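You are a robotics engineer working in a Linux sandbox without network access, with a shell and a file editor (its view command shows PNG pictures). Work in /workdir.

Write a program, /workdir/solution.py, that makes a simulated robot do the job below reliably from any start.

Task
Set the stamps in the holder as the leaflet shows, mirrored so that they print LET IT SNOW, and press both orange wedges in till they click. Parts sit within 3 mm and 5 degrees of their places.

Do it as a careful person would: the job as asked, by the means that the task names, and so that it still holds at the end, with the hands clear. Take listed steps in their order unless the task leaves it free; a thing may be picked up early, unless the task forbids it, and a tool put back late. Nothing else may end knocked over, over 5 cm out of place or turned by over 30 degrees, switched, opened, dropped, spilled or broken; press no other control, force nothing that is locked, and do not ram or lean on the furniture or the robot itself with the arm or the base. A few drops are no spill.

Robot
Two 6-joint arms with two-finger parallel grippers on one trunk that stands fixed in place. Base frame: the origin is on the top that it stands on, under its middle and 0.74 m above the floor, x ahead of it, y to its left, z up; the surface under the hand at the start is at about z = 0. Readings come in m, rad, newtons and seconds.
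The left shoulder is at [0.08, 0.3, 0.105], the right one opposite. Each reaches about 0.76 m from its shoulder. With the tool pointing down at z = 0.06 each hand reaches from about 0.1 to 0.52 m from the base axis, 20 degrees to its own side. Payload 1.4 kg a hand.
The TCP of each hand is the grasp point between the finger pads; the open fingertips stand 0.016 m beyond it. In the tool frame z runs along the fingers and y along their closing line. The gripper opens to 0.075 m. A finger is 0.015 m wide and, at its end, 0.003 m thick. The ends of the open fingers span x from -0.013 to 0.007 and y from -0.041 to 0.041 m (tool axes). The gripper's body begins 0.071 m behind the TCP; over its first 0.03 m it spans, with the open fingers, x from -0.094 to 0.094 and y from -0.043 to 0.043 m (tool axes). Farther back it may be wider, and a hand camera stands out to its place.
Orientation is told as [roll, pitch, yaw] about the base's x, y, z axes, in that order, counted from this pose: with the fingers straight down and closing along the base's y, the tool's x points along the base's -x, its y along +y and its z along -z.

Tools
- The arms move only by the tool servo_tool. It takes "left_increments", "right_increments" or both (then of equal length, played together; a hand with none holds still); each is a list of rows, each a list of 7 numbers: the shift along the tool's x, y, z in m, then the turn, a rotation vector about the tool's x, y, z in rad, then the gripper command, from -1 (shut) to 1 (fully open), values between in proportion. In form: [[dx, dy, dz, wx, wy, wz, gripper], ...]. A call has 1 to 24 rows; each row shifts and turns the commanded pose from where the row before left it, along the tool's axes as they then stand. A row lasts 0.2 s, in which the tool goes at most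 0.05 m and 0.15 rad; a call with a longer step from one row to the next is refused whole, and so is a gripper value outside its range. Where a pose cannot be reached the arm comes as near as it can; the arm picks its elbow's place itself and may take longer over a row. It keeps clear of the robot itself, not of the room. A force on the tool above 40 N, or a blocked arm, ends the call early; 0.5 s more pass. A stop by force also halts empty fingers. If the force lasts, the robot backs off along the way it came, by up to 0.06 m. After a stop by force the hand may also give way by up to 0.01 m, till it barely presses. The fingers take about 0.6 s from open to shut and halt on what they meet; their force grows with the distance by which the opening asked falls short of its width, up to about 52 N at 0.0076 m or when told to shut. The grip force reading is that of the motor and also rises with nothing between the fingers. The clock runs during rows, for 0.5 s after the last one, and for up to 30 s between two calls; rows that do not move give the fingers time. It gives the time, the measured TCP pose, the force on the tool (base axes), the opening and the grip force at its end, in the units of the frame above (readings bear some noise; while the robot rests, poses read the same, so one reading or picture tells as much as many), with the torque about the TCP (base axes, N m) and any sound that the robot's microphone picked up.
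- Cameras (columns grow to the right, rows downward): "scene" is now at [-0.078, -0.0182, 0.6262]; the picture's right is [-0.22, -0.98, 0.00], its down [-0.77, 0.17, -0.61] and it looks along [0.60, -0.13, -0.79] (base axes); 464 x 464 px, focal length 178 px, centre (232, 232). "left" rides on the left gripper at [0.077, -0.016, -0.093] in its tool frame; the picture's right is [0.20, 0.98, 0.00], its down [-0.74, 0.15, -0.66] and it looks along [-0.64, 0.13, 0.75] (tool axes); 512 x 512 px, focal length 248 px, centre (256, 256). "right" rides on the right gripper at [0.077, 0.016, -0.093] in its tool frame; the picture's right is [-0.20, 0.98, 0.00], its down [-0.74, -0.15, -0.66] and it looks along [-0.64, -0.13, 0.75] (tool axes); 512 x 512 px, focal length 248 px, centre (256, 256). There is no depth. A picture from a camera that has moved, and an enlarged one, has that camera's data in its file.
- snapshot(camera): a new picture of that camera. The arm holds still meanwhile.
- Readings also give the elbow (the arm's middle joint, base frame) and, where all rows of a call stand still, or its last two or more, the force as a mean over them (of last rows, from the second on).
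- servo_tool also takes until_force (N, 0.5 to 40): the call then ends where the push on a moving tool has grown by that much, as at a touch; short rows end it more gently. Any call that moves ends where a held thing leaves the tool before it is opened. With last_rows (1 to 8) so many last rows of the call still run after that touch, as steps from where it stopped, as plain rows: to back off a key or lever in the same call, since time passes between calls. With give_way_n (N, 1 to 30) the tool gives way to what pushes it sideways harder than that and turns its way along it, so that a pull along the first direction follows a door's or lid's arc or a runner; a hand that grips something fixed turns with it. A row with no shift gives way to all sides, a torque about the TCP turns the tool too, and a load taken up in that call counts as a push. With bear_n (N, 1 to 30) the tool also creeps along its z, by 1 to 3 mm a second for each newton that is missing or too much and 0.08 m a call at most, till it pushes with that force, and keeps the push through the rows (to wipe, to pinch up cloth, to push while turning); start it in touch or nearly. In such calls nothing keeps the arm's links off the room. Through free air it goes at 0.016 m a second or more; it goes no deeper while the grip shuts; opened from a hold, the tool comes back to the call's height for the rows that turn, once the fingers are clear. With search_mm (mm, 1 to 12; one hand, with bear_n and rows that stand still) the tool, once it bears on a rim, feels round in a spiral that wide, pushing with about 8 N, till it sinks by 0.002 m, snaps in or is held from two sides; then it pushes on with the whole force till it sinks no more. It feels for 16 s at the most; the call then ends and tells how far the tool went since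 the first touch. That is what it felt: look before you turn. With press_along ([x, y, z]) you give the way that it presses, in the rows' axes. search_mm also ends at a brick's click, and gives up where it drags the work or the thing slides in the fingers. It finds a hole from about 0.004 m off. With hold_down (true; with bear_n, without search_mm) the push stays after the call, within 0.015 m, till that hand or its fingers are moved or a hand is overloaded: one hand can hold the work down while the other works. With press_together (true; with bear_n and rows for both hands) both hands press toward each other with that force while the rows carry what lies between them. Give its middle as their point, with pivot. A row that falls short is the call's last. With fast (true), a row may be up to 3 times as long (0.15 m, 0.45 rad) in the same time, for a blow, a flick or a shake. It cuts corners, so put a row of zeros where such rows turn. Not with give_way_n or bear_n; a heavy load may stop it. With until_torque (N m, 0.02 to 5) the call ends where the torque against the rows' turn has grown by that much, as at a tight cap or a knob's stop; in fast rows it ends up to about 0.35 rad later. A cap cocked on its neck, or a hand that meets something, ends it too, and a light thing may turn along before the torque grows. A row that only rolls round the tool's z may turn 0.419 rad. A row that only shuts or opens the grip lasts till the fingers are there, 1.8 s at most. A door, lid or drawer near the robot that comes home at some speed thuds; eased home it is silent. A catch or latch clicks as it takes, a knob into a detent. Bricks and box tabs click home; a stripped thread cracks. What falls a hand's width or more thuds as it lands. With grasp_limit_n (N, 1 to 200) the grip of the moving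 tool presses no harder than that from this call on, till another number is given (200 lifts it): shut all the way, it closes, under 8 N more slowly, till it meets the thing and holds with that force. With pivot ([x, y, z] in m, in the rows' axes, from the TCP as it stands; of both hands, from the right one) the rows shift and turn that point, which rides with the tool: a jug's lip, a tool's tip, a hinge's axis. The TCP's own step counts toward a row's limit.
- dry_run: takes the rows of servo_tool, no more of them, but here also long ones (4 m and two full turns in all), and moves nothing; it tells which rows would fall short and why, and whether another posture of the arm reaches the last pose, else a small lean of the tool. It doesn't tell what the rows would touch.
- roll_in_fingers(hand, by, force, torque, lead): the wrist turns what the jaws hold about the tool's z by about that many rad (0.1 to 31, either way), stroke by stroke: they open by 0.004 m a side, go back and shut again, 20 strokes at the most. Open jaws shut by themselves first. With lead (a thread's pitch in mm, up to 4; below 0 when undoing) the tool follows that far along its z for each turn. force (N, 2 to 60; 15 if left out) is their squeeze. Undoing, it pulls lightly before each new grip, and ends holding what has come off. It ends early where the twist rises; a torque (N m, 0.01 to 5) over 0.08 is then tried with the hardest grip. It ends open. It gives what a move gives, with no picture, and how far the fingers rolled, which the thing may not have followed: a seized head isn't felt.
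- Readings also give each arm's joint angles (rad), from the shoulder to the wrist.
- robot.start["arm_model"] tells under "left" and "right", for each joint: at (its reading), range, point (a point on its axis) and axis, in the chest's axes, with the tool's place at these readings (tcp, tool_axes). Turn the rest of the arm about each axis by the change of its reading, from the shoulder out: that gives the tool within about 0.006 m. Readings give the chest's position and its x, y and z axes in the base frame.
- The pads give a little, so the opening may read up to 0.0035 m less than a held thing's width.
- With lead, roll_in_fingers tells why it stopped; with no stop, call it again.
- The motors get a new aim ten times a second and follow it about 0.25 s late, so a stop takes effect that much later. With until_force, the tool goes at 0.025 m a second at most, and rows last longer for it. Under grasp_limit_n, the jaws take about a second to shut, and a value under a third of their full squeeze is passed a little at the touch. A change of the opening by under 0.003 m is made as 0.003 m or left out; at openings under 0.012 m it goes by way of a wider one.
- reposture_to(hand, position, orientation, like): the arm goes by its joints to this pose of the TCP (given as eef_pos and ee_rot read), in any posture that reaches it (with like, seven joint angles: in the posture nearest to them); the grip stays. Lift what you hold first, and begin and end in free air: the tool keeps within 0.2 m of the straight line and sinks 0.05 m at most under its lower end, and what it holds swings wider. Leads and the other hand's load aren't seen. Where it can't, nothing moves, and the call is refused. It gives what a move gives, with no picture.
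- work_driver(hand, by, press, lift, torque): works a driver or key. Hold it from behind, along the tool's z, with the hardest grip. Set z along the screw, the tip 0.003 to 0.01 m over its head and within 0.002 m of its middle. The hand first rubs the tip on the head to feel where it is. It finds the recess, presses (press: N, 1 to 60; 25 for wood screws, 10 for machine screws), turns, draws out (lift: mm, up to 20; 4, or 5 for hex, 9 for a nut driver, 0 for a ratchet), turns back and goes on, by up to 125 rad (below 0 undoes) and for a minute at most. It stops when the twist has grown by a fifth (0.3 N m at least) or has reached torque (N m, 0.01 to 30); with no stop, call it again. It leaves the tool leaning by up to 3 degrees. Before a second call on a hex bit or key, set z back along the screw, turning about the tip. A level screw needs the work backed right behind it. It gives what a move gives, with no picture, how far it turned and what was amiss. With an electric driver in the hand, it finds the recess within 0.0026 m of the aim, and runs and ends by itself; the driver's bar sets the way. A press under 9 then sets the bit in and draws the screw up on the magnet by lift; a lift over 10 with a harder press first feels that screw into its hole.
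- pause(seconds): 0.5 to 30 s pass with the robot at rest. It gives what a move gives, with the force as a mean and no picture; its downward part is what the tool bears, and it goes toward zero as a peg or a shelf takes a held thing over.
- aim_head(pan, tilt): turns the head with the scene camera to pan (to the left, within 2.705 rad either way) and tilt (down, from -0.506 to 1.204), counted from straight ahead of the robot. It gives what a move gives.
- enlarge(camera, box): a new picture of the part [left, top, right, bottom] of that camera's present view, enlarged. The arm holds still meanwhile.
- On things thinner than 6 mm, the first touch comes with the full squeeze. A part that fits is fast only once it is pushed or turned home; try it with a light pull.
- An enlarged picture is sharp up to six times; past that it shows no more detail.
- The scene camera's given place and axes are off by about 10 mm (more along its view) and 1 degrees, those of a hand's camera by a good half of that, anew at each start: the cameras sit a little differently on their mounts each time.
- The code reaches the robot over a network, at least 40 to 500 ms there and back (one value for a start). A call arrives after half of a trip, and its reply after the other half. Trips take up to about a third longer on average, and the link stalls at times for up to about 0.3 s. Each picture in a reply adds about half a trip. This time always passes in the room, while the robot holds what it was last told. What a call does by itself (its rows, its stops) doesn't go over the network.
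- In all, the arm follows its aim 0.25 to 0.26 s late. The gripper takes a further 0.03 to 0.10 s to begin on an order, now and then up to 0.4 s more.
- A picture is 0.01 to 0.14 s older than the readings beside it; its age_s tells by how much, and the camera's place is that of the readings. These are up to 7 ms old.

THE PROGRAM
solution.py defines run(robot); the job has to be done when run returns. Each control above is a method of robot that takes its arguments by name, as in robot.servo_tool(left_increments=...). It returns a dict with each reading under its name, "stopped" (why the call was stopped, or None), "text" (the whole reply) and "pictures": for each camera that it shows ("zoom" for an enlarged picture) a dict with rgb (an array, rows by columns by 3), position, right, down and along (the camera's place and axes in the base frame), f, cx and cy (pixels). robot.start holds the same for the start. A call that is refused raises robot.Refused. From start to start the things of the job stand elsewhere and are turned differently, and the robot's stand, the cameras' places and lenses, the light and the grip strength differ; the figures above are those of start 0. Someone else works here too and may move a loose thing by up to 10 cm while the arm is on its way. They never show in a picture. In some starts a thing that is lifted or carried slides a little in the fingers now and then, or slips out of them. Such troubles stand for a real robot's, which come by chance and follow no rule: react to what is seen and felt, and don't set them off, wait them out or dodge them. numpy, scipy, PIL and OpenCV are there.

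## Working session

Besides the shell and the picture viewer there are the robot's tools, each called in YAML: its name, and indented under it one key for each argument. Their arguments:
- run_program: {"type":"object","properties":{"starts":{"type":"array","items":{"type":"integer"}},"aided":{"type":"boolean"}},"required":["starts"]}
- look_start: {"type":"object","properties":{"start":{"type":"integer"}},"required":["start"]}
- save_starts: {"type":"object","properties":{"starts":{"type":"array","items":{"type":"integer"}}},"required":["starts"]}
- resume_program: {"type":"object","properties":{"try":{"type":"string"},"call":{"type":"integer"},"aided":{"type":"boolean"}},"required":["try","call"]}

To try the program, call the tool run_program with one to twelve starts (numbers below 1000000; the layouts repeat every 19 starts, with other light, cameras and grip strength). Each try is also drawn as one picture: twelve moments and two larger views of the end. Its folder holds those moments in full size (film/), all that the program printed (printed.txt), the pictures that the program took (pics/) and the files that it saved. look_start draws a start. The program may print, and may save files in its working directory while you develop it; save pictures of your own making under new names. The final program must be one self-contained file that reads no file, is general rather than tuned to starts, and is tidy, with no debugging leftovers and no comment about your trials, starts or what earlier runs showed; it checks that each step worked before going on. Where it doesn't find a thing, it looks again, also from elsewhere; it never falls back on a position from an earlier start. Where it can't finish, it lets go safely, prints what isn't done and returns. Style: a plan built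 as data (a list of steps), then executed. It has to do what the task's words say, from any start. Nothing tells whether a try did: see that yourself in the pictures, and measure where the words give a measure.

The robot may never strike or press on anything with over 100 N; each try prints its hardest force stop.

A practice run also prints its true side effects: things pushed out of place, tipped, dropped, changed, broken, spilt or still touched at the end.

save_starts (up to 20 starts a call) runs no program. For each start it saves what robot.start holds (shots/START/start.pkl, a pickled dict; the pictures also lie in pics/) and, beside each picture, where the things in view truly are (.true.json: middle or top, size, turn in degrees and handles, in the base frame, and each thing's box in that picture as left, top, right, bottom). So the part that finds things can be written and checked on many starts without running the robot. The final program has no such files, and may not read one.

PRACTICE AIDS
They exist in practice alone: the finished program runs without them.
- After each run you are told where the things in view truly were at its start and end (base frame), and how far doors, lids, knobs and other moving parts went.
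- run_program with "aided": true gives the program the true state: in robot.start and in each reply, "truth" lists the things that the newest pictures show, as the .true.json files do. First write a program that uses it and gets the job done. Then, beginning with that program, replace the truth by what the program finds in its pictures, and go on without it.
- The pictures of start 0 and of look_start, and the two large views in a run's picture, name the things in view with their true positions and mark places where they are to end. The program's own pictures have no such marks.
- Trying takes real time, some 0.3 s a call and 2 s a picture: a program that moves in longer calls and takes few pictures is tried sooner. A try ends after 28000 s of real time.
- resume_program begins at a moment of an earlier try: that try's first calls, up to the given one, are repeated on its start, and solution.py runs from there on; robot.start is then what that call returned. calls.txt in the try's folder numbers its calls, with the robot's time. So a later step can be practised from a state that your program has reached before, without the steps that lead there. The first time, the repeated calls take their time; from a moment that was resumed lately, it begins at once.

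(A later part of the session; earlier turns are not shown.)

```bash
cd /workdir; ls; wc -l src/*.py; cat src/a_core.py
```

```text
an1.pkl
an1.py
an2.py
an3.py
an4.py
an5.py
an6.py
an7.py
base.py
dev.py
devhead.py
ef.py
kin.py
mk.py
mont.py
pics
runs
shots
solution.py
src
start0
t1.py
t2.py
t3.py
x_short.py
  300 src/a_core.py
  392 src/b_vision.py
  255 src/c_plan.py
  354 src/d_work.py
  234 src/e_task.py
 1535 total
"""Set the stamps for LET IT SNOW in their holder and lock both rows with the wedges.

The arms are first calibrated by looking at the holder.  Every part is then found and read,
turned or handed over by way of a free spot where one grip cannot do it, and set under the
hand camera.  Poses are 4 x 4 matrices in metres.  The holder's frame lies in the middle of
its top, with x toward the red arrow and y to the left; a part that is set has the same axes.
"""
import cv2
import numpy as np
from scipy.ndimage import gaussian_filter1d
from scipy.spatial import ConvexHull, cKDTree
from scipy.spatial.transform import Rotation

MM, DEG = 1e-3, np.pi / 180
X, Y, Z = range(3)

# The leaflet's rows, back one first, each from the right end; * is a snowflake.
ROWS = ("LET*IT", "*SNOW*")
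WEDGE = "wedge"

BOARD_HALF, BOARD_TOP = (170 * MM, 340 * MM), 8 * MM
HOLDER_HALF, HOLDER_TOP = (48 * MM, 95 * MM), 27 * MM
SLOT_X, SLOT_HALF, SLOT_DEPTH = (22.8 * MM, -22.8 * MM), (12.4 * MM, 81.35 * MM), 10 * MM
STAMP_SIDE, RELIEF = 24 * MM, 2.5 * MM
LEAFLET_SLOPE, LEAFLET_TOP, SHIRT_TOP = 2.0, 0.27, 0.11


class Trouble(Exception):
    """A step could not be done."""


# ---------------------------------------------------------------------------- geometry

def turn(axis, angle):
    angle = np.asarray(angle, float)
    i, j = (axis + 1) % 3, (axis + 2) % 3
    pose = np.zeros(angle.shape + (4, 4)) + np.eye(4)
    pose[..., i, i] = pose[..., j, j] = np.cos(angle)
    pose[..., j, i], pose[..., i, j] = np.sin(angle), -np.sin(angle)
    return pose


def shift(x, y=None, z=None):
    by = np.asarray(x, float) if y is None else vectors(x, y, z)
    pose = np.zeros(by.shape[:-1] + (4, 4)) + np.eye(4)
    pose[..., :3, 3] = by
    return pose


def vectors(*parts):
    return np.stack(np.broadcast_arrays(*parts), -1).astype(float)


def twist(step):
    """The pose for a shift and a rotation vector."""
    step = np.asarray(step, float)
    pose = shift(step[..., :3])
    rotation = Rotation.from_rotvec(step[..., 3:].reshape(-1, 3)).as_matrix()
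    pose[..., :3, :3] = rotation.reshape(step.shape[:-1] + (3, 3))
    return pose


def step_between(a, b):
    """The shift and rotation vector, in a's axes, that lead from pose a to pose b."""
    pose = np.linalg.inv(a) @ b
    rotation = Rotation.from_matrix(pose[..., :3, :3].reshape(-1, 3, 3)).as_rotvec()
    return np.concatenate([pose[..., :3, 3], rotation.reshape(pose.shape[:-2] + (3,))], -1)


def apart(a, b):
    """Distance and angle between poses."""
    step = step_between(a, b)
    return norm(step[..., :3]), norm(step[..., 3:])


def carry(pose, points):
    return points @ np.swapaxes(pose[..., :3, :3], -1, -2) + pose[..., None, :3, 3]


def at(pose):
    return pose[..., :3, 3]


def moved_to(pose, point):
    return shift(point - at(pose)) @ pose


def norm(v):
    return np.linalg.norm(v, axis=-1)


def unit(v):
    return v / np.maximum(norm(v), 1e-12)[..., None]


def grid(*axes):
    return vectors(*np.meshgrid(*axes, indexing="ij")).reshape(-1, len(axes))


def rectangle(half_x, half_y, z=0.0):
    return vectors(np.array([1, 1, -1, -1]) * half_x, np.array([-1, 1, 1, -1]) * half_y, z)


def polyline(corners, spacing):
    """Evenly spaced points along a line through the corners."""
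    corners = np.asarray(corners, float)
    run = np.r_[0, np.cumsum(norm(np.diff(corners, axis=0)))]
    where = np.linspace(0, run[-1], int(run[-1] / spacing) + 2)
    return vectors(*(np.interp(where, run, column) for column in corners.T))


def disc(radius):
    return cv2.getStructuringElement(cv2.MORPH_ELLIPSE, (2 * int(radius) + 1,) * 2)


DOWN = turn(Y, np.pi)
FACES = np.array([np.eye(4), turn(X, np.pi / 2), turn(X, -np.pi / 2),
                  turn(Y, np.pi / 2), turn(Y, -np.pi / 2), turn(X, np.pi)]).round()
CUBE_TURNS = (FACES[:, None] @ turn(Z, np.arange(4) * np.pi / 2)).round().reshape(24, 4, 4)
HALF_TURNS = CUBE_TURNS[[0, 2]]


def nearest(poses, other):
    """Of some poses, the one that is turned most like another."""
    return poses[np.argmax((poses[:, :3, :3] * other[:3, :3]).sum((1, 2)))]


def level(pose):
    """The pose with the axis that is most nearly upright set upright."""
    up = pose[:3, np.argmax(abs(pose[Z, :3]))]
    axis = np.cross(up * np.sign(up[Z]), [0, 0, 1])
    lean = unit(axis) * np.arcsin(min(norm(axis), 1))
    return moved_to(twist(np.r_[0, 0, 0, lean]) @ pose, at(pose))


# ---------------------------------------------------------------------------- the arms

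def reported_camera(picture):
    pose = shift(picture["position"])
    axes = np.array([picture[axis] for axis in ("right", "down", "along")]).T
    pose[:3, :3] = Rotation.from_matrix(axes).as_matrix()
    return pose


def reported_tool(readings, side):
    roll, pitch, yaw = readings[side + "_ee_rot"]
    return shift(readings[side + "_eef_pos"]) @ turn(Z, yaw) @ turn(Y, pitch) @ turn(X, roll) @ DOWN


class Arm:
    """Kinematics of one arm, with the errors that set its true pose apart from its readings."""

    SHOULDER, LINKS, BEND = (0.02, 0.105), np.array([0.264, 0.2522, 0.074]), 0.2402
    TIP = shift(0.0436, 0, 0.1664)
    # Errors: six joint offsets, four joints' sag per N m of load, the camera's seat on its mount.
    USUAL = np.r_[[0] * 6, np.array([0, 0, 0.58, 0.58]) * DEG, [0] * 6]
    SPREAD = np.r_[[1.6 * DEG] * 6, np.array([0.08, 0.12, 0.12, 0.12]) * DEG, [6 * MM] * 3, [0.5 * DEG] * 3]

    def __init__(self, side, start):
        model = start["arm_model"][side]
        self.side = side
        self.base = np.array(model["point"][0][:2])
        self.outward = np.sign(self.base[Y])
        self.limits = np.delete(model["range"], 2, 0).T
        self.mount = np.linalg.inv(reported_tool(start, side)) @ reported_camera(start["pictures"][side])
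        self.errors = self.USUAL.copy()
        self.home = np.array([self.outward * 125 * DEG, 0.0, 1.35, 1.4, np.pi / 2, 0])

    def chain(self, joints):
        """The radii of shoulder, elbow, forearm's end and wrist, and the wrist's two frames."""
        swing, lift, bend, pitch, roll, spin = np.moveaxis(joints, -1, 0)
        lean = vectors(0, lift, lift + bend - self.BEND, lift + bend + pitch)
        radii = self.SHOULDER[0] + np.cumsum(np.r_[0, self.LINKS] * np.sin(lean), -1)
        height = self.SHOULDER[1] + np.cos(lean[..., 1:]) @ self.LINKS
        wrist = (shift(*self.base, 0) @ turn(Z, swing) @ shift(radii[..., 3], 0, height)
                 @ turn(Y, lean[..., 3] - np.pi))
        return radii, wrist, wrist @ turn(X, np.pi / 2 - roll) @ DOWN @ turn(Z, spin) @ self.TIP

    def forward(self, joints):
        return self.chain(joints)[2]

    def inverse(self, tool):
        """Joint angles for tool poses; not a number where the arm is too short."""
        flange = tool @ np.linalg.inv(DOWN @ self.TIP)
        x, y = np.moveaxis(at(flange)[..., :2] - self.base, -1, 0)
        swing = np.arctan2(y, x)
        hand = turn(Z, -swing) @ flange
        lean = np.pi + np.arctan2(hand[..., 0, 2], hand[..., 2, 2])
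        upper, fore, last = self.LINKS
        out = np.hypot(x, y) - self.SHOULDER[0] - last * np.sin(lean)
        up = at(flange)[..., Z] - self.SHOULDER[1] - last * np.cos(lean)
        with np.errstate(invalid="ignore"):
            bend = np.arccos((out ** 2 + up ** 2 - upper ** 2 - fore ** 2) / (2 * upper * fore))
        lift = np.arctan2(out, up) - np.arctan2(fore * np.sin(bend), upper + fore * np.cos(bend))
        bend = bend + self.BEND
        return vectors(swing, lift, bend, lean - lift - bend, np.arccos(np.clip(-hand[..., 1, 2], -1, 1)),
                       -np.arctan2(hand[..., 1, 0], hand[..., 1, 1]))

    def misreading(self, joints, errors):
        """How far the joints truly stand from their readings."""
        radii, wrist, tool = self.chain(joints)
        hand = at(tool) - 0.11 * tool[..., :3, Z]
        along = vectors(np.cos(joints[..., 0]), np.sin(joints[..., 0]))
        weights = [(12, radii[..., :2].mean(-1)), (10, radii[..., 1:3].mean(-1)), (4, radii[..., 3]),
                   (9, ((hand[..., :2] - self.base) * along).sum(-1))]
        loads = [sum(weight * (radius - radii[..., i]) for weight, radius in weights[i:]) for i in range(3)]
        loads.append((np.cross(hand - at(wrist), [0, 0, 9]) * wrist[..., :3, X]).sum(-1))
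        sag = errors[..., 6:10] * vectors(*loads)
        return errors[..., :6] + vectors(0, *np.moveaxis(sag, -1, 0), 0)

    def tool(self, joints, errors=None):
        return self.forward(joints + self.misreading(joints, self.errors if errors is None else errors))

    def eye(self, errors=None):
        """The camera's pose in the tool's frame."""
        return self.mount @ twist((self.errors if errors is None else errors)[..., 10:])

    def joints_for(self, tool):
        """The readings at which the tool truly has this pose."""
        true = self.inverse(tool)
        return true - self.misreading(true - self.errors[:6], self.errors)

    def slack(self, joints):
        """How far the joints stay inside their ranges; negative where they do not."""
        room = np.minimum(joints - self.limits[0], self.limits[1] - joints).min(-1)
        return np.nan_to_num(np.minimum(room, joints[..., 2] - self.BEND - 0.3), nan=-1.0)

    def shape(self, opening):
        """Points on the hand in the tool's frame: those of the fingertips, and all the others."""
        tips, bulk = [], []
        for z, back, thick in FINGER:
            xs = np.linspace(back, 7.5, int((7.5 - back) / (5 if z > -10 else 12)) + 2)
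            ys = np.outer([-1, 1], opening / MM / 2 + np.array([0, thick])).ravel()
            (tips if z > -10 else bulk).append(grid(xs, ys, [z]) * MM)
        bulk.append(grid(np.linspace(-97, 10, 8), np.linspace(-50, 50, 7), [-58]) * MM)
        bulk.append(grid([-97, -45, 10], [-50, 0, 50], [-80, -105]) * MM)
        bulk.append(grid([-85, -44, 0], [-40, 0, 40], [-140, -190]) * MM)
        bulk.append(carry(self.mount, grid([-20, 0, 20], [-20, 0, 20], [-28, 2]) * MM))
        return np.vstack(tips), np.vstack(bulk)


# A finger's sections in mm: z, the x of its back edge, its thickness.
FINGER = ((16, -11, 3), (12, -13, 4), (8, -15, 5), (4, -17, 6.5), (-4, -23, 9), (-12, -29, 12),
          (-20, -36, 16), (-29, -46, 25), (-38, -56, 28), (-45, -70, 28), (-52, -96, 28))
FINGERTIP = np.array([6.0, 1.5, 16.0]) * MM


class Calibration:
    """A Kalman filter over both arms' errors and the holder's place on the board."""

    def __init__(self, arms, holder):
        self.arms = arms
        place = [holder[X, 3], holder[Y, 3], np.arctan2(holder[Y, X], holder[X, X])]
        self.state = np.r_[Arm.USUAL, Arm.USUAL, place]
        self.cover = np.diag(np.r_[Arm.SPREAD, Arm.SPREAD, 15 * MM, 15 * MM, 1.2 * DEG] ** 2)

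    def holder(self, state=None):
        x, y, yaw = np.moveaxis((self.state if state is None else state)[..., -3:], -1, 0)
        return shift(x, y, HOLDER_TOP) @ turn(Z, yaw)

    def errors(self, arm, state):
        first = self.arms.index(arm) * len(Arm.USUAL)
        return state[..., first:first + len(Arm.USUAL)]

    def update(self, misfit):
        """Take in a sighting, given as its misfit in standard deviations; refuse an unlikely one."""
        state = self.state
        for _ in range(3):
            values = misfit(state + np.vstack([0 * state, 1e-6 * np.eye(len(state))]))
            slope = (values[1:] - values[0]).T / 1e-6
            surprise = values[0] + slope @ (self.state - state)
            trust = np.linalg.inv(slope @ self.cover @ slope.T + np.eye(len(surprise)))
            gain = self.cover @ slope.T @ trust
            state = self.state - gain @ surprise
        dbg("update", surprise @ trust @ surprise, surprise)
        if surprise @ trust @ surprise > 50:
            return False
        self.state, self.cover = state, self.cover - gain @ slope @ self.cover
        for arm in self.arms:
            arm.errors = self.errors(arm, state)
        return True

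    def saw_holder(self, arm, joints, holder_in_camera):
        def misfit(state):
            errors = self.errors(arm, state)
            seen = arm.tool(joints, errors) @ arm.eye(errors) @ holder_in_camera
            return step_between(self.holder(state), seen) / np.repeat([0.9 * MM, 0.25 * DEG], 3)
        return self.update(misfit)

    def saw_fingertips(self, arm, tips, slopes):
        """Take in the directions, as x / z and y / z in the camera's frame, of the two fingertips."""
        def misfit(state):
            seen = carry(np.linalg.inv(arm.eye(self.errors(arm, state))), tips)
            return (seen[..., :2] / seen[..., 2:] - slopes).reshape(len(state), -1) / 0.003
        return self.update(misfit)

    def loosen_holder(self, distance, angle):
        self.cover[-3:, -3:] += np.diag([distance, distance, angle]) ** 2
```

```bash
cd /workdir; cat src/b_vision.py
```

```text
# ---------------------------------------------------------------------------- shapes of the kit

class Solid:
    """A convex part, given by rectangular sections (half x, half y, z) in mm."""

    SPACING = 1.5 * MM

    def __init__(self, sections, rests, relief=0.0):
        self.corners = np.vstack([rectangle(*section) for section in sections]) * MM
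        self.rests = rests
        hull = ConvexHull(self.corners)
        samples = []
        for i, others in enumerate(hull.neighbors):
            for j in others[others > i]:
                normals = hull.equations[[i, j], :3]
                if normals[0] @ normals[1] < 0.999:
                    a, b = self.corners[np.intersect1d(hull.simplices[i], hull.simplices[j])]
                    for point in polyline([a, b], self.SPACING)[1:-1]:
                        samples.append([point, unit(b - a), *normals])
        self.points, self.along, *self.normals = np.moveaxis(np.array(samples), 1, 0)
        top = self.corners[-4:] * [0.9, 0.9, 1] + [0, 0, relief]
        self.envelope = np.vstack([self.corners, top])

    def edges(self, view, pose):
        """The outline, and the creases within it, as the view shows them."""
        sight = carry(np.linalg.inv(pose), at(view.place)[None]) - self.points
        first, second = ((normal * unit(sight)).sum(1) for normal in self.normals)
        outline, crease = first * second < 0, np.minimum(first, second) > 0.15
        outward = np.where((first > second)[:, None], self.normals[1], self.normals[0])
        return [(self.points[outline], self.along[outline], outward[outline], view.warmth, False),
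                (self.points[crease], self.along[crease], outward[crease], view.light, True)]

    def rest_height(self, pose):
        """How high the middle stands over the lowest corner."""
        return -(pose[..., Z, :3] @ self.envelope.T).min(-1)


class Rim:
    """The outer edge of the holder's top."""

    SPACING = 3 * MM

    def __init__(self):
        corners = rectangle(*HOLDER_HALF)
        sides = [(polyline([a, b], self.SPACING)[1:-1], unit(b - a))
                 for a, b in zip(corners, np.roll(corners, -1, 0))]
        self.points = np.vstack([points for points, _ in sides])
        self.along = np.vstack([0 * points + along for points, along in sides])

    def edges(self, view, pose):
        open_to_view = view.sample(view.hidden, carry(pose, self.points)) < 0.1
        along = self.along[open_to_view]
        return [(self.points[open_to_view], along, np.cross(along, [0, 0, 1]), view.metal, False)]


def spun(poses, count, span=2 * np.pi):
    return (turn(Z, np.arange(count) * span / count)[:, None] @ np.array(poses)).reshape(-1, 4, 4)


STAMP_SOLID = Solid(
    [(10.5, 10.5, -12), (12, 12, -10.5), (12, 12, 10.9), (10.9, 10.9, 12)],
    np.vstack([spun(FACES[:1], 9, np.pi / 2),
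               spun([turn(X, 22 * DEG), turn(X, 25 * DEG) @ turn(Z, 45 * DEG), turn(X, 42 * DEG)], 24)]),
    RELIEF)
WEDGE_SOLID = Solid(
    [(10.65, 5.25, -11.7), (12, 9.15, -3.7), (12, 9.15, 10.6), (10.9, 8.05, 11.7)],
    np.vstack([spun(FACES[[1, 3]], 30), spun(FACES[[0, 5]], 15, np.pi)]))
RIM = Rim()

# The raised faces as seen from above, in mm to the right and toward the back: half width and pen strokes.
ROUND = vectors(np.cos(np.arange(25) * np.pi / 12), np.sin(np.arange(25) * np.pi / 12))
GLYPHS = {
    "L": (6.5, [[(4.7, 9), (4.7, -7.3), (-7, -7.3)]]),
    "E": (6.7, [[(-7, 7.3), (4.9, 7.3), (4.9, -7.3), (-7, -7.3)], [(4.9, 0.2), (-4.5, 0.2)]]),
    "T": (7.7, [[(-8, 7.3), (8, 7.3)], [(0, 7.3), (0, -9)]]),
    "I": (2.0, [[(0, 9), (0, -9)]]),
    "N": (7.4, [[(-5.8, 9), (-5.8, -9), (5.8, 9), (5.8, -9)]]),
    "W": (10.4, [[(-8.8, 9), (-4.6, -9), (0, 9), (4.6, -9), (8.8, 9)]]),
    "O": (9.0, [ROUND * (6.7, 7.5)]),
    "S": (8.0, [[(-4.9, 5.6), (-4.1, 6.8), (-2.2, 7.6), (0.2, 7.7), (3, 7.2), (4.8, 5.6), (5, 3.6), (3.6, 1.7),
                 (0.2, 0.5), (-3.4, -0.5), (-5.4, -2.3), (-5.6, -4.4), (-4.2, -6.6), (-1.4, -7.5),
                 (1.8, -7.4), (4.5, -6.3), (5.4, -4.9)]]),
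    "*": (11.0, [[tip, -tip] for tip in 8.4 * ROUND[0:12:4]] + [4.4 * ROUND]),
}
NAMES = list(GLYPHS)
REVERSIBLE = ("I", "N", "O", "*", WEDGE)
GLYPH_CELL = 0.5 * MM


def glyph_picture(half_width, strokes):
    """A glyph over the stamp's x (rows) and y (columns)."""
    cells = (np.arange(44) - 21.5) * GLYPH_CELL / MM
    back, left = grid(cells, cells).T
    pen = (1.83, 1.48)
    line = np.vstack([polyline(stroke, 0.2) for stroke in strokes])
    distance = cKDTree(line / pen).query(vectors(-left, back) / pen)[0]
    inside = np.minimum.reduce([(1 - distance) * 1.65, half_width - abs(left), 8.9 - abs(back)])
    return np.clip(0.5 + inside / 0.7, 0, 1).reshape(44, 44).astype(np.float32)


GLYPH_PICTURES = {name: glyph_picture(*glyph) for name, glyph in GLYPHS.items()}


# ---------------------------------------------------------------------------- pictures

def white_balance(pictures):
    """Gains that give the board its known green."""
    pixels = np.vstack([cv2.blur(picture["rgb"], (3, 3)).reshape(-1, 3) for picture in pictures]) + 1.0
    red, green, blue = np.log(pixels).T
    board = (green - red > 0.3) & (green - blue > 0.1) & (red - blue > -0.7) & (pixels[:, 1] > 35)
    if board.sum() < 300:
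        return None
    return np.float32([np.exp(np.median((green - red)[board]) - 0.54), 1,
                       np.exp(np.median((green - blue)[board]) - 0.15)])


class View:
    """A picture, its camera's pose and what its colours tell."""

    def __init__(self, picture, place, gains):
        self.place, self.focal = place, picture["f"]
        self.centre = np.array([picture["cx"], picture["cy"]], float)
        self.size = np.array(picture["rgb"].shape[1::-1])
        rgb = cv2.GaussianBlur(picture["rgb"] * gains, (0, 0), 0.7)
        red, green, blue = cv2.split(np.log(rgb + 8))
        self.light = np.log(rgb.mean(2) + 8)
        self.green = (green - red > 0.2) & (green - blue > 0.05) & (red - blue > -0.6)
        self.teal = (red - blue < -0.5) & (green - blue < 0.08)
        self.dark = (rgb.max(2) < 50) & (green - red < 0.15)
        self.warm = (red - blue > 0.11) & (rgb[..., 0] - rgb[..., 2] > 9) & (green - red < 0.12)
        self.orange = (green - blue > 0.35) & (red - green > 0.2)
        self.red_ink = np.clip((red - green - 0.25) / 0.3, 0, 1) * (green - blue < 0.3)
        self.teal_ink = np.clip((blue - red - 0.05) / 0.4, 0, 1)
        self.parts = self.fill_parts()
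        inner = cv2.erode(self.parts, disc(2)) > 0
        self.warmth = np.where(inner, 1, np.clip(red - blue, -0.25, 0.22) / 0.22).astype(np.float32)
        self.metal = np.sqrt(rgb[..., 0] / 25)
        self.hidden = np.float32(cv2.dilate(cv2.morphologyEx(np.uint8(self.dark) | self.parts, cv2.MORPH_OPEN,
                                                             disc(2)), disc(2)))

    def fill_parts(self):
        """Wood, red and orange, together with the labels and snowflakes that they enclose."""
        warm = np.uint8(self.warm)
        near = cv2.morphologyEx(warm, cv2.MORPH_CLOSE, disc(2))
        flakes = np.uint8(self.teal) & cv2.morphologyEx(warm, cv2.MORPH_CLOSE, disc(2 + self.focal / 80))
        outlines = cv2.findContours(near | flakes, cv2.RETR_EXTERNAL, cv2.CHAIN_APPROX_SIMPLE)[0]
        filled = cv2.drawContours(0 * warm, outlines, -1, 1, cv2.FILLED)
        return cv2.morphologyEx(filled & np.uint8(~self.green | (near | flakes > 0)), cv2.MORPH_OPEN, disc(1))

    def pixels(self, points):
        local = (points - at(self.place)) @ self.place[:3, :3]
        return self.centre + self.focal * local[..., :2] / np.maximum(local[..., 2:], 1e-4)

    def scale(self, point):
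        """Pixels per metre at a point."""
        return self.focal / np.maximum((point - at(self.place)) @ self.place[:3, Z], 0.02)

    def point_at(self, pixels, height):
        """Where the rays through these pixels reach a height."""
        ray = vectors(*np.moveaxis((pixels - self.centre) / self.focal, -1, 0), 1) @ self.place[:3, :3].T
        return at(self.place) + ray * ((height - self.place[Z, 3]) / np.minimum(ray[..., Z:], -1e-3))

    def within(self, pixels, margin=0):
        return ((pixels > margin) & (pixels < self.size - margin)).all(-1)

    @staticmethod
    def read(image, pixels):
        if not pixels.size:
            return np.zeros(pixels.shape[:-1], np.float32)
        where = np.float32(np.clip(pixels, -9, 9999) - 0.5).reshape(len(pixels), -1, 2)
        return cv2.remap(np.float32(image), where, None, cv2.INTER_LINEAR).reshape(pixels.shape[:-1])

    def sample(self, image, points):
        return self.read(image, self.pixels(points))

    def flatten(self, image, frame, shape, cell):
        """The image as it lies on a frame's plane, with x down the rows and y along them."""
        xs, ys = ((np.arange(n) - (n - 1) / 2) * cell for n in shape)
        return self.sample(image, carry(frame, grid(xs, ys, [0])).reshape(*shape, 3))

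    def cover(self, points):
        """A mask of the outline round some points."""
        outline = cv2.convexHull(np.int32(np.clip(self.pixels(points), -9999, 9999)))
        return cv2.fillConvexPoly(np.zeros(self.size[::-1], np.uint8), outline, 1)

    def trace(self, pose, points, along, outward, image, either_way, reach):
        """Find edges near a shape's points: the pixel, the normal there and whether each is distinct."""
        here = self.pixels(carry(pose, points))
        tangent = unit(self.pixels(carry(pose, points + 1e-4 * along)) - here)
        normal = tangent[:, ::-1] * [1, -1]
        normal *= np.sign(((self.pixels(carry(pose, points + 1e-4 * outward)) - here) * normal).sum(1))[:, None]
        blur = max(0.7, reach / 8)
        steps = np.arange(-reach - 3 * blur, reach + 3 * blur, blur / 2)
        across = here[:, None] + steps[:, None] * normal[:, None]
        profile = sum(self.read(image, across + k * tangent[:, None]) for k in (-1, 0, 1)) / 3
        fall = -5 * gaussian_filter1d(profile, 2, axis=1, order=1)
        fall = 2 * abs(fall) if either_way else fall
        peak = (fall >= np.roll(fall, 1, 1)) & (fall > np.roll(fall, -1, 1)) & (abs(steps) < reach)
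        best = (np.minimum(fall, 1) * peak * (1 - 0.4 * abs(steps) / reach)).argmax(1).clip(1, len(steps) - 2)
        rows = np.arange(len(best))
        before, top, after = (fall[rows, best + k] for k in (-1, 0, 1))
        offset = steps[best] + blur / 4 * np.clip((before - after) / np.minimum(before - 2 * top + after, -1e-6), -1, 1)
        found = here + offset[:, None] * normal
        return found, normal, peak[rows, best] & (top > 0.15) & self.within(found, 4)

    def fit(self, shape, start, spread, reaches, axes=None):
        """Draw a shape onto the edges in the picture.

        spread: how far it may shift along and turn about the axes.  reaches: how far each round
        looks for the edges.  Returns the pose and, for each kind of edge, the share that fits.
        """
        frame = moved_to(np.eye(4) if axes is None else axes, at(start))
        own, scale, change = np.linalg.inv(frame) @ start, self.scale(at(start)), np.eye(4)
        prior = np.diag(np.asarray(spread, float) ** -2)
        for reach in reaches:
            pose = frame @ change @ own
            groups = shape.edges(self, pose)
            traced = [(group[0], *self.trace(pose, *group, max(reach * scale, 1.8))) for group in groups]
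            points, found, normal, good = (np.concatenate(column) for column in zip(*traced))
            kinds = np.repeat(np.arange(len(groups)), [len(group[0]) for group in groups])
            weight = good * np.where(kinds == 0, 1, 0.5 * (reach < 1.2 * MM)) * shape.SPACING / STAMP_SIDE
            facing = unit(np.c_[normal, -((found - self.centre) * normal).sum(1) / self.focal])
            facing = facing @ self.place[:3, :3].T @ frame[:3, :3]
            eye = carry(np.linalg.inv(frame), at(self.place)[None])
            tolerance = max(reach / 3, 0.35 / scale)
            for _ in range(4):
                now = carry(change @ own, points)
                miss = ((eye - now) * facing).sum(1)
                slope = np.c_[facing, np.cross(now, facing)]
                pull = slope.T * weight / (1 + (miss / tolerance) ** 2) ** 2 / (tolerance / 2) ** 2
                change = twist(np.linalg.solve(pull @ slope + prior,
                                               pull @ miss - prior @ step_between(np.eye(4), change))) @ change
        fits = good * np.exp(-0.5 * (miss / tolerance) ** 2)
        return frame @ change @ own, [fits[kinds == k].sum() / max((kinds == k).sum(), 20) for k in range(len(groups))]

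    def find_holder(self):
        """The holder's pose wherever it stands on the board, with either long side at the back."""
        cell, shape = 4 * MM, (190, 380)
        frame = shift(0.3, 0, HOLDER_TOP)
        grey = np.where(self.green, -1, np.where(self.hidden > 0, 0, 1))
        plan = self.flatten(grey, frame, shape, cell)
        cells = grid(*[(np.arange(67) - 33) * cell] * 2, [0])
        best = (0, None)
        for yaw in turn(Z, np.arange(-90, 90, 4) * DEG):
            beyond = (abs(carry(yaw.T, cells)[:, :2]) - HOLDER_HALF).max(1).reshape(67, 67)
            inside, around = beyond < 0, (beyond > 0) & (beyond < 18 * MM)
            score = cv2.filter2D(plan, -1, inside / inside.sum() - around / around.sum())
            if score.max() > best[0]:
                where = (np.unravel_index(score.argmax(), shape) - (np.array(shape) - 1) / 2) * cell
                best = (score.max(), frame @ shift(*where, 0) @ yaw)
        dbg("find_holder", best[0])
        if best[0] < 0.9:
            return None
        pose, (share,) = self.fit(RIM, best[1], np.repeat([20 * MM, 4 * DEG], 3),
                                  np.array([12, 8, 5, 3, 1.5, 0.8, 0.8]) * MM)
        dbg("rim share", share)
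        return pose if share > 0.6 else None

    def find_fingertips(self, tool, tips):
        """The directions of the two fingers' tips in the camera's frame, or None."""
        slopes = []
        for tip in carry(tool, tips):
            guess = self.pixels(tip)
            up = unit(self.pixels(tip + 0.01 * tool[:3, Z]) - guess)
            reach = 14 * MM * self.scale(tip)
            across, along = np.arange(-reach, reach, 0.25), np.arange(-2 * reach, reach, 0.25)
            patch = guess + along[:, None, None] * up + across[:, None] * (up[::-1] * [1, -1])
            shade = self.read(np.exp(self.light), patch)
            finger, ground = np.percentile(shade, [8, 45])
            labels = cv2.connectedComponents(np.uint8(shade < (finger + ground) / 2))[1]
            body = labels == np.bincount(labels[0], labels[0] > 0).argmax()
            rows = np.flatnonzero(body.any(1))
            if ground < 1.35 * finger or not reach < rows[-1] / 4 < 2.9 * reach:
                return None
            end = patch[rows[-1], np.flatnonzero(body[rows[-1] - 5])].mean(0)
            slopes.append((end - self.centre) / self.focal)
        return np.array(slopes)

    def blobs(self, mask):
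        """Where patches of the mask lie that are about as large as a part, or a few."""
        _, _, stats, middles = cv2.connectedComponentsWithStats(mask)
        points = self.point_at(middles[1:] + 0.5, 20 * MM)
        share = stats[1:, cv2.CC_STAT_AREA] / (self.scale(points) * STAMP_SIDE) ** 2
        return points[(share > 0.35) & (share < 10)]

    def outline_matches(self, mask, solid, point, rests):
        """For each way of resting, where near the point the solid's outline fits the mask best, and how well."""
        cell, span, half = 1.25 * MM, 36, 22
        sight = unit(point - at(self.place))
        first = unit(np.cross(sight, self.place[:3, Y]))
        frame = shift(point)
        frame[:3, :3] = np.array([first, np.cross(sight, first), sight]).T
        plan = self.flatten(mask, frame, (2 * span + 1,) * 2, cell)
        distance = norm(point - at(self.place))
        corners = carry(rests, solid.corners) @ frame[:3, :3]
        corners = corners[..., 1::-1] * distance / (distance + corners[..., 2:]) / cell + half
        scores, places = [], []
        for outline in corners:
            inside = np.zeros((2 * half + 1,) * 2, np.uint8)
            cv2.fillConvexPoly(inside, cv2.convexHull(np.int32(outline * 16)), 1, shift=4)
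            around = cv2.dilate(inside, disc(2)) - inside
            inside = cv2.erode(inside, None)
            weights = np.float32(inside / inside.sum() * 2 - around / around.sum())
            _, score, _, (column, row) = cv2.minMaxLoc(cv2.matchTemplate(plan, weights, cv2.TM_CCORR))
            scores.append(score)
            places.append([row + half - span, column + half - span, 0])
        return np.array(scores), carry(frame, np.array(places) * cell)

    def find_part(self, mask, point, ground, hints):
        """The part that explains the mask near a point best: its solid, pose and how well it fits."""
        patch = self.cover(point + STAMP_SOLID.corners * 1.3) & mask
        orange = (patch & self.orange).sum() > 0.45 * patch.sum()
        solid = WEDGE_SOLID if orange else STAMP_SOLID
        own = mask & (cv2.dilate(np.uint8(self.orange), disc(2)) if orange else
                      1 - cv2.morphologyEx(np.uint8(self.orange), cv2.MORPH_OPEN, disc(3)))
        known = [moved_to(part.pose, 0) for part in hints
                 if part.solid is solid and norm(at(part.pose) - point) < 15 * MM]
        rests = np.array(known + list(solid.rests))
        scores, places = self.outline_matches(own, solid, point, rests)
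        flat = abs(rests[:, Z, :3]).max(1) > 0.999
        ranked = np.argsort(-scores - 0.04 * flat)
        best = (solid, None, 0)
        for i in dict.fromkeys([*range(len(known)), *ranked[:12 if orange else 4], ranked[flat[ranked]][0]]):
            height = ground(places[i]) + solid.rest_height(rests[i])
            start = moved_to(rests[i], self.point_at(self.pixels(places[i]), height))
            pose, shares = self.fit(solid, start, np.repeat([8 * MM, 15 * DEG], 3), np.array([4, 2.5, 1.5, 1, 1]) * MM)
            upright = apart(pose, level(pose))[1] < 7 * DEG
            if upright:
                pose, shares = self.fit(solid, level(pose), [4 * MM] * 3 + [1 * DEG, 1 * DEG, 9 * DEG], [MM, MM])
                pose = level(pose)
            score = shares[0] + 0.3 * shares[1] - 0.1 * (not upright) + 0.05 * (i < len(known))
            if score > best[2]:
                best = (solid, pose, score)
        return best

    def inks(self, face, shape):
        """The red and the teal relief on a face, as seen straight on."""
        return [np.minimum.reduce([self.flatten(ink, face @ shift(0, 0, height), shape, GLYPH_CELL)
                                   for height in (0.2 * RELIEF, 0.6 * RELIEF, RELIEF)])
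                for ink in (self.red_ink, self.teal_ink)]

    def read_face(self, face):
        """How like each glyph, at each quarter turn, the relief on a face is."""
        red, teal = self.inks(face, (52, 52))
        return np.array([[likeness(np.rot90(teal if name == "*" else red, -quarters), name).max()
                          for name in NAMES] for quarters in range(4)])


def likeness(ink, name):
    """For each place of a glyph within the ink, their overlap from 0 to 1."""
    ink, glyph = np.ascontiguousarray(ink, np.float32), GLYPH_PICTURES[name]
    total = cv2.matchTemplate(ink ** 2, np.ones_like(glyph), cv2.TM_CCORR)
    return 2 * cv2.matchTemplate(ink, glyph, cv2.TM_CCORR) / (total + (glyph ** 2).sum())


class Part:
    """A stamp or wedge: where it lies, and what has been read on each face of its body."""

    def __init__(self, solid, pose):
        self.solid, self.body, self.spin = solid, pose, np.eye(4)
        self.name = WEDGE if solid is WEDGE_SOLID else None
        self.match, self.sight = np.zeros((6, 4, len(NAMES))), np.zeros(6)
        self.looks, self.seat = [], None

    @property
    def pose(self):
        return self.body @ self.spin

    def put(self, pose):
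        self.body = pose @ self.spin.T

    def saw(self, view, pose):
        if self.solid is WEDGE_SOLID:
            self.body = nearest(pose @ HALF_TURNS, self.body)
            return
        body = nearest(pose @ CUBE_TURNS, self.body)
        distance, angle = apart(body, self.body)
        if distance > 12 * MM or angle > 25 * DEG:
            self.sight[:] = self.match[:] = 0
        self.body = body
        faces = body @ FACES @ shift(0, 0, STAMP_SIDE / 2)
        facing = (unit(at(view.place) - at(faces)) * faces[:, :3, Z]).sum(1)
        for i in np.flatnonzero(facing > np.maximum(0.7 * self.sight, 0.3)):
            self.match[i], self.sight[i] = view.read_face(faces[i]), facing[i]
        face, quarters, glyph = np.unravel_index(self.match.argmax(), self.match.shape)
        if self.match.max() > 0.72:
            self.name, self.spin = NAMES[glyph], CUBE_TURNS[4 * face + quarters]
        else:
            hidden = np.argmax(self.match.max((1, 2)) - self.sight + 0.1 * faces[:, Z, Z])
            self.name, self.spin = None, FACES[hidden]
```

```bash
cd /workdir; cat src/c_plan.py
```

```text
# ---------------------------------------------------------------------------- what stands where

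class Terrain:
    """A map of how high things stand on the table."""

    CELL, CORNER, SHAPE = 2 * MM, np.array([-0.45, -1.0]), (680, 1000)
    FRAME = shift(*(CORNER + CELL * (np.array(SHAPE) - 1) / 2), 0)

    def __init__(self, heights=0.0):
        self.heights = np.zeros(self.SHAPE, np.float32) + np.float32(heights)

    def add(self, points, height=None):
        """Stand a block on the outline of these points."""
        cells = (points[:, :2] - self.CORNER) / self.CELL
        outline = cv2.convexHull(np.int32(cells[:, ::-1] * 16))
        inside = cv2.fillConvexPoly(np.zeros(self.SHAPE, np.uint8), outline, 1, shift=4) > 0
        self.heights[inside] = np.maximum(self.heights[inside], points[:, Z].max() if height is None else height)

    def widened(self, by, floor=0.0):
        return Terrain(np.maximum(cv2.dilate(self.heights, disc(round(by / self.CELL))), floor))

    def under(self, points):
        cells = np.clip(np.rint((points[..., :2] - self.CORNER) / self.CELL), 0, np.array(self.SHAPE) - 1).astype(int)
        return self.heights[cells[..., 0], cells[..., 1]]

    def clearance(self, poses, points):
        points = carry(poses, points)
        return (points[..., Z] - self.under(points)).min(-1)


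class Table:
    """All that is known of the things on the table."""

    def __init__(self, arms):
        self.arms = arms
        self.ground, self.fixed = Terrain(), Terrain(SHIRT_TOP)
        self.board = self.holder = None
        self.parts, self.leads, self.dead_ends, self.bans = [], [], [], []

    def lay_out(self, view):
        """Map the board, the leaflet that leans behind it, the shirt and the robot's feet."""
        def patch(mask, height):
            plan = np.uint8(view.flatten(mask, shift(0, 0, height) @ Terrain.FRAME, Terrain.SHAPE, Terrain.CELL) > 0.5)
            plan = cv2.morphologyEx(cv2.morphologyEx(plan, cv2.MORPH_OPEN, disc(3)), cv2.MORPH_CLOSE, disc(8))
            outlines = cv2.findContours(plan, cv2.RETR_EXTERNAL, cv2.CHAIN_APPROX_SIMPLE)[0]
            return [outline[:, 0, ::-1] * Terrain.CELL + Terrain.CORNER for outline in outlines
                    if cv2.contourArea(outline) * Terrain.CELL ** 2 > 0.003]

        greens = [outline for outline in patch(view.green, BOARD_TOP)
                  if norm(outline - at(self.holder)[:2]).min() < 0.3]
        if not greens:
            raise Trouble("the board is not in sight")
        self.board = cv2.boxPoints(cv2.minAreaRect(np.float32(np.vstack(greens))))
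        self.ground = Terrain()
        self.ground.add(self.board, BOARD_TOP)
        xs = Terrain.CORNER[X] + Terrain.CELL * np.arange(Terrain.SHAPE[0])
        leaflet = np.minimum((xs - self.board[:, X].max() - 8 * MM) * LEAFLET_SLOPE, LEAFLET_TOP)
        self.fixed = Terrain(np.maximum(self.ground.heights, leaflet[:, None]))
        shirt = patch(view.teal, 0)
        for height in np.arange(0.01, SHIRT_TOP + MM, 0.02):
            covered = view.flatten(view.teal, shift(0, 0, height - 0.01) @ Terrain.FRAME, Terrain.SHAPE, Terrain.CELL)
            for outline in shirt:
                heap = Terrain()
                heap.add(outline, height + 0.01)
                self.fixed.heights = np.maximum(self.fixed.heights, heap.heights * (cv2.blur(covered, (9, 9)) > 0.3))
        self.fixed.add(0.052 * ROUND, 0.03)
        self.fixed.add(0.03 * ROUND, 0.7)
        for arm in self.arms:
            self.fixed.add(arm.base + rectangle(0.036, 0.1)[:, :2], 0.012)
            self.fixed.add(arm.base + 0.042 * ROUND, 0.15)

    def terrain(self, arm=None, without=None):
        """The obstacles for an arm while the other one is at home."""
        terrain = Terrain(self.fixed.heights)
        if self.holder is not None:
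            terrain.add(carry(self.holder, rectangle(*HOLDER_HALF)))
        for part in self.parts:
            if part is not without:
                terrain.add(carry(part.pose, part.solid.envelope))
        for lead in self.leads:
            terrain.add(lead + STAMP_SOLID.corners * 1.4)
        for other in self.arms:
            if arm is not None and other is not arm:
                terrain.add(other.base + 0.08 * ROUND, 0.6)
        return terrain

    def support(self, point):
        """The height of the table, board or holder under a point."""
        on_holder = (abs(carry(np.linalg.inv(self.holder), point[None])[0, :2]) < HOLDER_HALF).all()
        return HOLDER_TOP if on_holder else float(self.ground.under(point))

    def region(self):
        """The least and the greatest x and y at which a part may lie."""
        low, high = self.board.min(0), self.board.max(0)
        return np.array([-0.06, low[Y] - 0.2]), high + [6 * MM, 0.2]

    def loose(self):
        return [part for part in self.parts if part.seat is None]

    def free_spots(self, part):
        """Places on the board where a part can be put down and gripped again."""
        terrain = self.terrain(without=part).widened(34 * MM)
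        low, high = self.board.min(0) + 30 * MM, self.board.max(0) - 30 * MM
        spots = grid(np.arange(low[X], high[X], 0.035), np.arange(low[Y], high[Y], 0.035), [BOARD_TOP])
        return spots[abs(terrain.under(spots) - BOARD_TOP) < MM]


# ---------------------------------------------------------------------------- grips and routes

OPENING, HOVER, SKYLINE = 34 * MM, 40 * MM, 0.04
GRIP = DOWN @ shift(3 * MM, 0, -16 * MM)
CLOSING_AXES = np.array([turn(Z, a * DEG) for a in (90, -90, 0, 180)] + [turn(X, a * DEG) for a in (90, -90)])
GRASPS = (CLOSING_AXES[:, None] @ turn(Y, np.arange(72) * 5 * DEG) @ GRIP).reshape(-1, 4, 4)
ON_THE_FACE = np.repeat([0, 0, 0, 0, 1, 1], 72)
YAWS, TILTS = np.arange(12) * 30 * DEG, np.arange(-60, 51, 5) * DEG
APPROACHES = (turn(Z, YAWS)[:, None] @ turn(Y, TILTS) @ GRIP).reshape(-1, 4, 4)
RESTS = spun(FACES, len(YAWS))


def nearest_grasp(tools):
    """The index in GRASPS for tool poses in the part's frame."""
    return (tools[..., :3, :3].reshape(*tools.shape[:-2], 9) @ GRASPS[:, :3, :3].reshape(-1, 9).T).argmax(-1)


# For each way of resting on a free spot: the approaches that meet two faces squarely, and their grasps.
REST_APPROACHES = np.array([[(yaw + side) % len(YAWS) * len(TILTS) + tilt
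                             for side in range(0, len(YAWS), 3) for tilt in range(len(TILTS))]
                            for yaw in range(len(YAWS)) for _ in FACES])
REST_GRASPS = nearest_grasp(np.linalg.inv(RESTS)[:, None] @ APPROACHES[REST_APPROACHES])


def hovering(tool, height=HOVER):
    """The tool drawn back upward, square to its closing line."""
    closing = tool[..., :3, Y]
    return shift(height * unit([0, 0, 1] - closing * closing[..., Z:])) @ tool


class Reach:
    """Tells how well an arm can take up poses among the things on the table."""

    def __init__(self, table, arm, without=None, opening=OPENING):
        self.arm = arm
        self.bans = [tool for banned, tool in table.bans if banned is arm]
        self.tips, self.bulk = arm.shape(opening)
        self.terrain = table.terrain(arm, without)
        self.snug, self.roomy = self.terrain.widened(4 * MM), self.terrain.widened(6 * MM)

    def cost(self, tools, hover=HOVER):
        """From 0 for an easy pose up to infinity for one that cannot be had."""
        shape, tools = tools.shape[:-2], tools.reshape(-1, 4, 4)
        slack = np.minimum(*(self.arm.slack(self.arm.joints_for(t)) for t in (tools, hovering(tools, hover))))
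        possible = (slack > 0.03) & (tools[:, Z, Z] < -0.6) & (abs(tools[:, Z, Y]) < 0.55)
        costs, tools = np.full(len(tools), np.inf), tools[possible]
        tips, bulk = self.terrain.clearance(tools, self.tips), self.roomy.clearance(tools, self.bulk)
        costs[possible] = (np.where((tips > 0) & (bulk > 3 * MM), 0, np.inf) + 0.6 * (1 - tools[:, Z, Z] ** 2)
                           + 1.2 * (self.snug.clearance(tools, self.tips) < 0) + np.clip(1 - bulk / (14 * MM), 0, 1)
                           + 6 * np.maximum(0.15 - slack[possible], 0))
        for ban in self.bans if len(tools) else ():
            distance, angle = apart(ban, tools)
            costs[possible] += 2.0 * ((distance < 20 * MM) & (angle < 20 * DEG))
        return costs.reshape(shape)


class Route:
    """The cheapest chain of grips that gets a part to its seat, by way of free spots where needed."""

    def __init__(self, table, part, seat):
        self.part = part
        self.goals = table.holder @ seat @ HALF_TURNS[:1 + (part.name in REVERSIBLE)]
        self.reach = {arm: Reach(table, arm, part) for arm in table.arms}
        self.spots = table.free_spots(part)
        self.awkward = ON_THE_FACE * (0.3 if part.name == WEDGE else 2.0)
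        lowest = part.solid.rest_height(FACES).min()
        tools = shift(self.spots + [0, 0, lowest])[:, None] @ APPROACHES
        detour = 0.5 * (norm(self.spots - at(part.pose)) + norm(self.spots - at(self.goals[0])))
        picks, self.puts, self.put_tilts, self.holding = {}, {}, {}, {}
        for arm, reach in self.reach.items():
            picks[arm] = reach.cost(tools)
            askew = abs(TILTS[:, None] - TILTS) / (10 * DEG)
            options = picks[arm].reshape(-1, len(YAWS), 1, len(TILTS)) + np.where(askew < 1.6, 0.5 * askew ** 2, np.inf)
            self.puts[arm] = options.min(-1).reshape(picks[arm].shape) + detour[:, None]
            self.put_tilts[arm] = options.argmin(-1).reshape(picks[arm].shape)
            self.holding[arm] = self.setting_costs(arm, GRASPS).min(0)
        upside_down = np.where(RESTS[:, Z, Z] < -0.5, 2, 0)
        for _ in range(4):
            self.resting = 1 + upside_down + np.minimum.reduce(
                [(picks[arm][:, REST_APPROACHES] + (self.holding[arm] + self.awkward)[REST_GRASPS]).min(-1)
                 for arm in picks])
            for arm in picks:
                np.minimum.at(self.holding[arm], REST_GRASPS, self.putting_costs(arm).min(0, initial=np.inf))

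    def setting_costs(self, arm, grasps):
        """The cost of setting the part straight into its seat with each grasp, either way round."""
        tools = self.goals[:, None] @ grasps
        fitting = (abs(grasps[:, X, Y]) > 0.95) & (grasps[:, Z, Z] < -np.cos(28 * DEG))
        costs = np.full(tools.shape[:2], np.inf)
        costs[:, fitting] = self.reach[arm].cost(tools[:, fitting], 30 * MM) + 3 * (1 - grasps[fitting, Z, Z] ** 2)
        return costs

    def putting_costs(self, arm):
        return self.puts[arm][:, REST_APPROACHES] + self.resting[:, :, None]

    def first_grip(self):
        """The cost, arm and tool pose of the best grip on the part as it lies."""
        tools = self.part.pose @ GRASPS
        options = []
        for arm, reach in self.reach.items():
            costs = reach.cost(tools) + self.holding[arm] + self.awkward
            options.append((costs.min(), arm, tools[costs.argmin()]))
        return min(options, key=lambda option: option[0])

    def goal(self, arm, grasp):
        """The part's pose in its seat if it is best set there with this grasp, else None."""
        costs = self.setting_costs(arm, grasp[None])[:, 0]
        if costs.min() < self.stopover(arm, grasp)[0] + 1:
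            return self.goals[costs.argmin()]
        return None

    def stopover(self, arm, grasp):
        """The cost of the best free spot for the part in this grasp, the spot and the tool's turn there."""
        costs = np.where(REST_GRASPS == nearest_grasp(grasp), self.putting_costs(arm), np.inf)
        if not np.isfinite(costs).any():
            return np.inf, None, None
        spot, rest, link = np.unravel_index(costs.argmin(), costs.shape)
        approach = REST_APPROACHES[rest, link]
        approach += self.put_tilts[arm][spot, approach] - approach % len(TILTS)
        return costs.min(), self.spots[spot], APPROACHES[approach]


def lookouts(table, arm, point, distances, margin, rolls=(0,)):
    """Joint readings from which the hand camera sees a point well, and the camera's poses there."""
    yaw, tilt, roll, distance = grid(np.arange(24) * 15 * DEG, np.arange(-40, 21, 10) * DEG, rolls, distances).T
    aim = carry(arm.eye(), distance[:, None] * unit(np.array([0, -0.33, 1])))
    tools = shift(point) @ turn(Z, yaw) @ turn(Y, tilt) @ turn(X, roll) @ DOWN @ shift(-aim)
    joints = arm.joints_for(tools)
    possible = arm.slack(joints) > 0.08
    joints, tools = joints[possible], tools[possible]
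    skyline = table.terrain(arm).widened(margin, SKYLINE)
    clear = skyline.clearance(tools, np.vstack(arm.shape(OPENING))) > margin
    sights = point + np.linspace(0.15, 1, 25)[:, None, None] * (at(tools @ arm.eye()) - point)
    clear &= (sights[..., Z] > table.fixed.widened(14 * MM).under(sights)).all(0)
    return joints[clear], tools[clear] @ arm.eye()


def path_over(terrain, arm, points, start, end, margin):
    """Joint waypoints from start to end, with the shoulder raised so that the points clear the terrain."""
    line = np.linspace(start, end, int(abs(end - start).max() / 0.06) + 3)
    raised = np.outer(np.arange(30) * -0.03, [0, 1, 0, 0, 0, 0])
    clearance = terrain.clearance(arm.tool(line[:, None] + raised), points)
    need = (clearance >= np.minimum(margin, clearance.max(1, keepdims=True))).argmax(1)
    need = np.maximum.reduce([need, np.r_[need[1:], 0], np.r_[0, need[:-1]]])
    need = np.minimum(np.maximum.accumulate(need), np.maximum.accumulate(need[::-1])[::-1])
    return np.vstack([line + raised[need], end])
```

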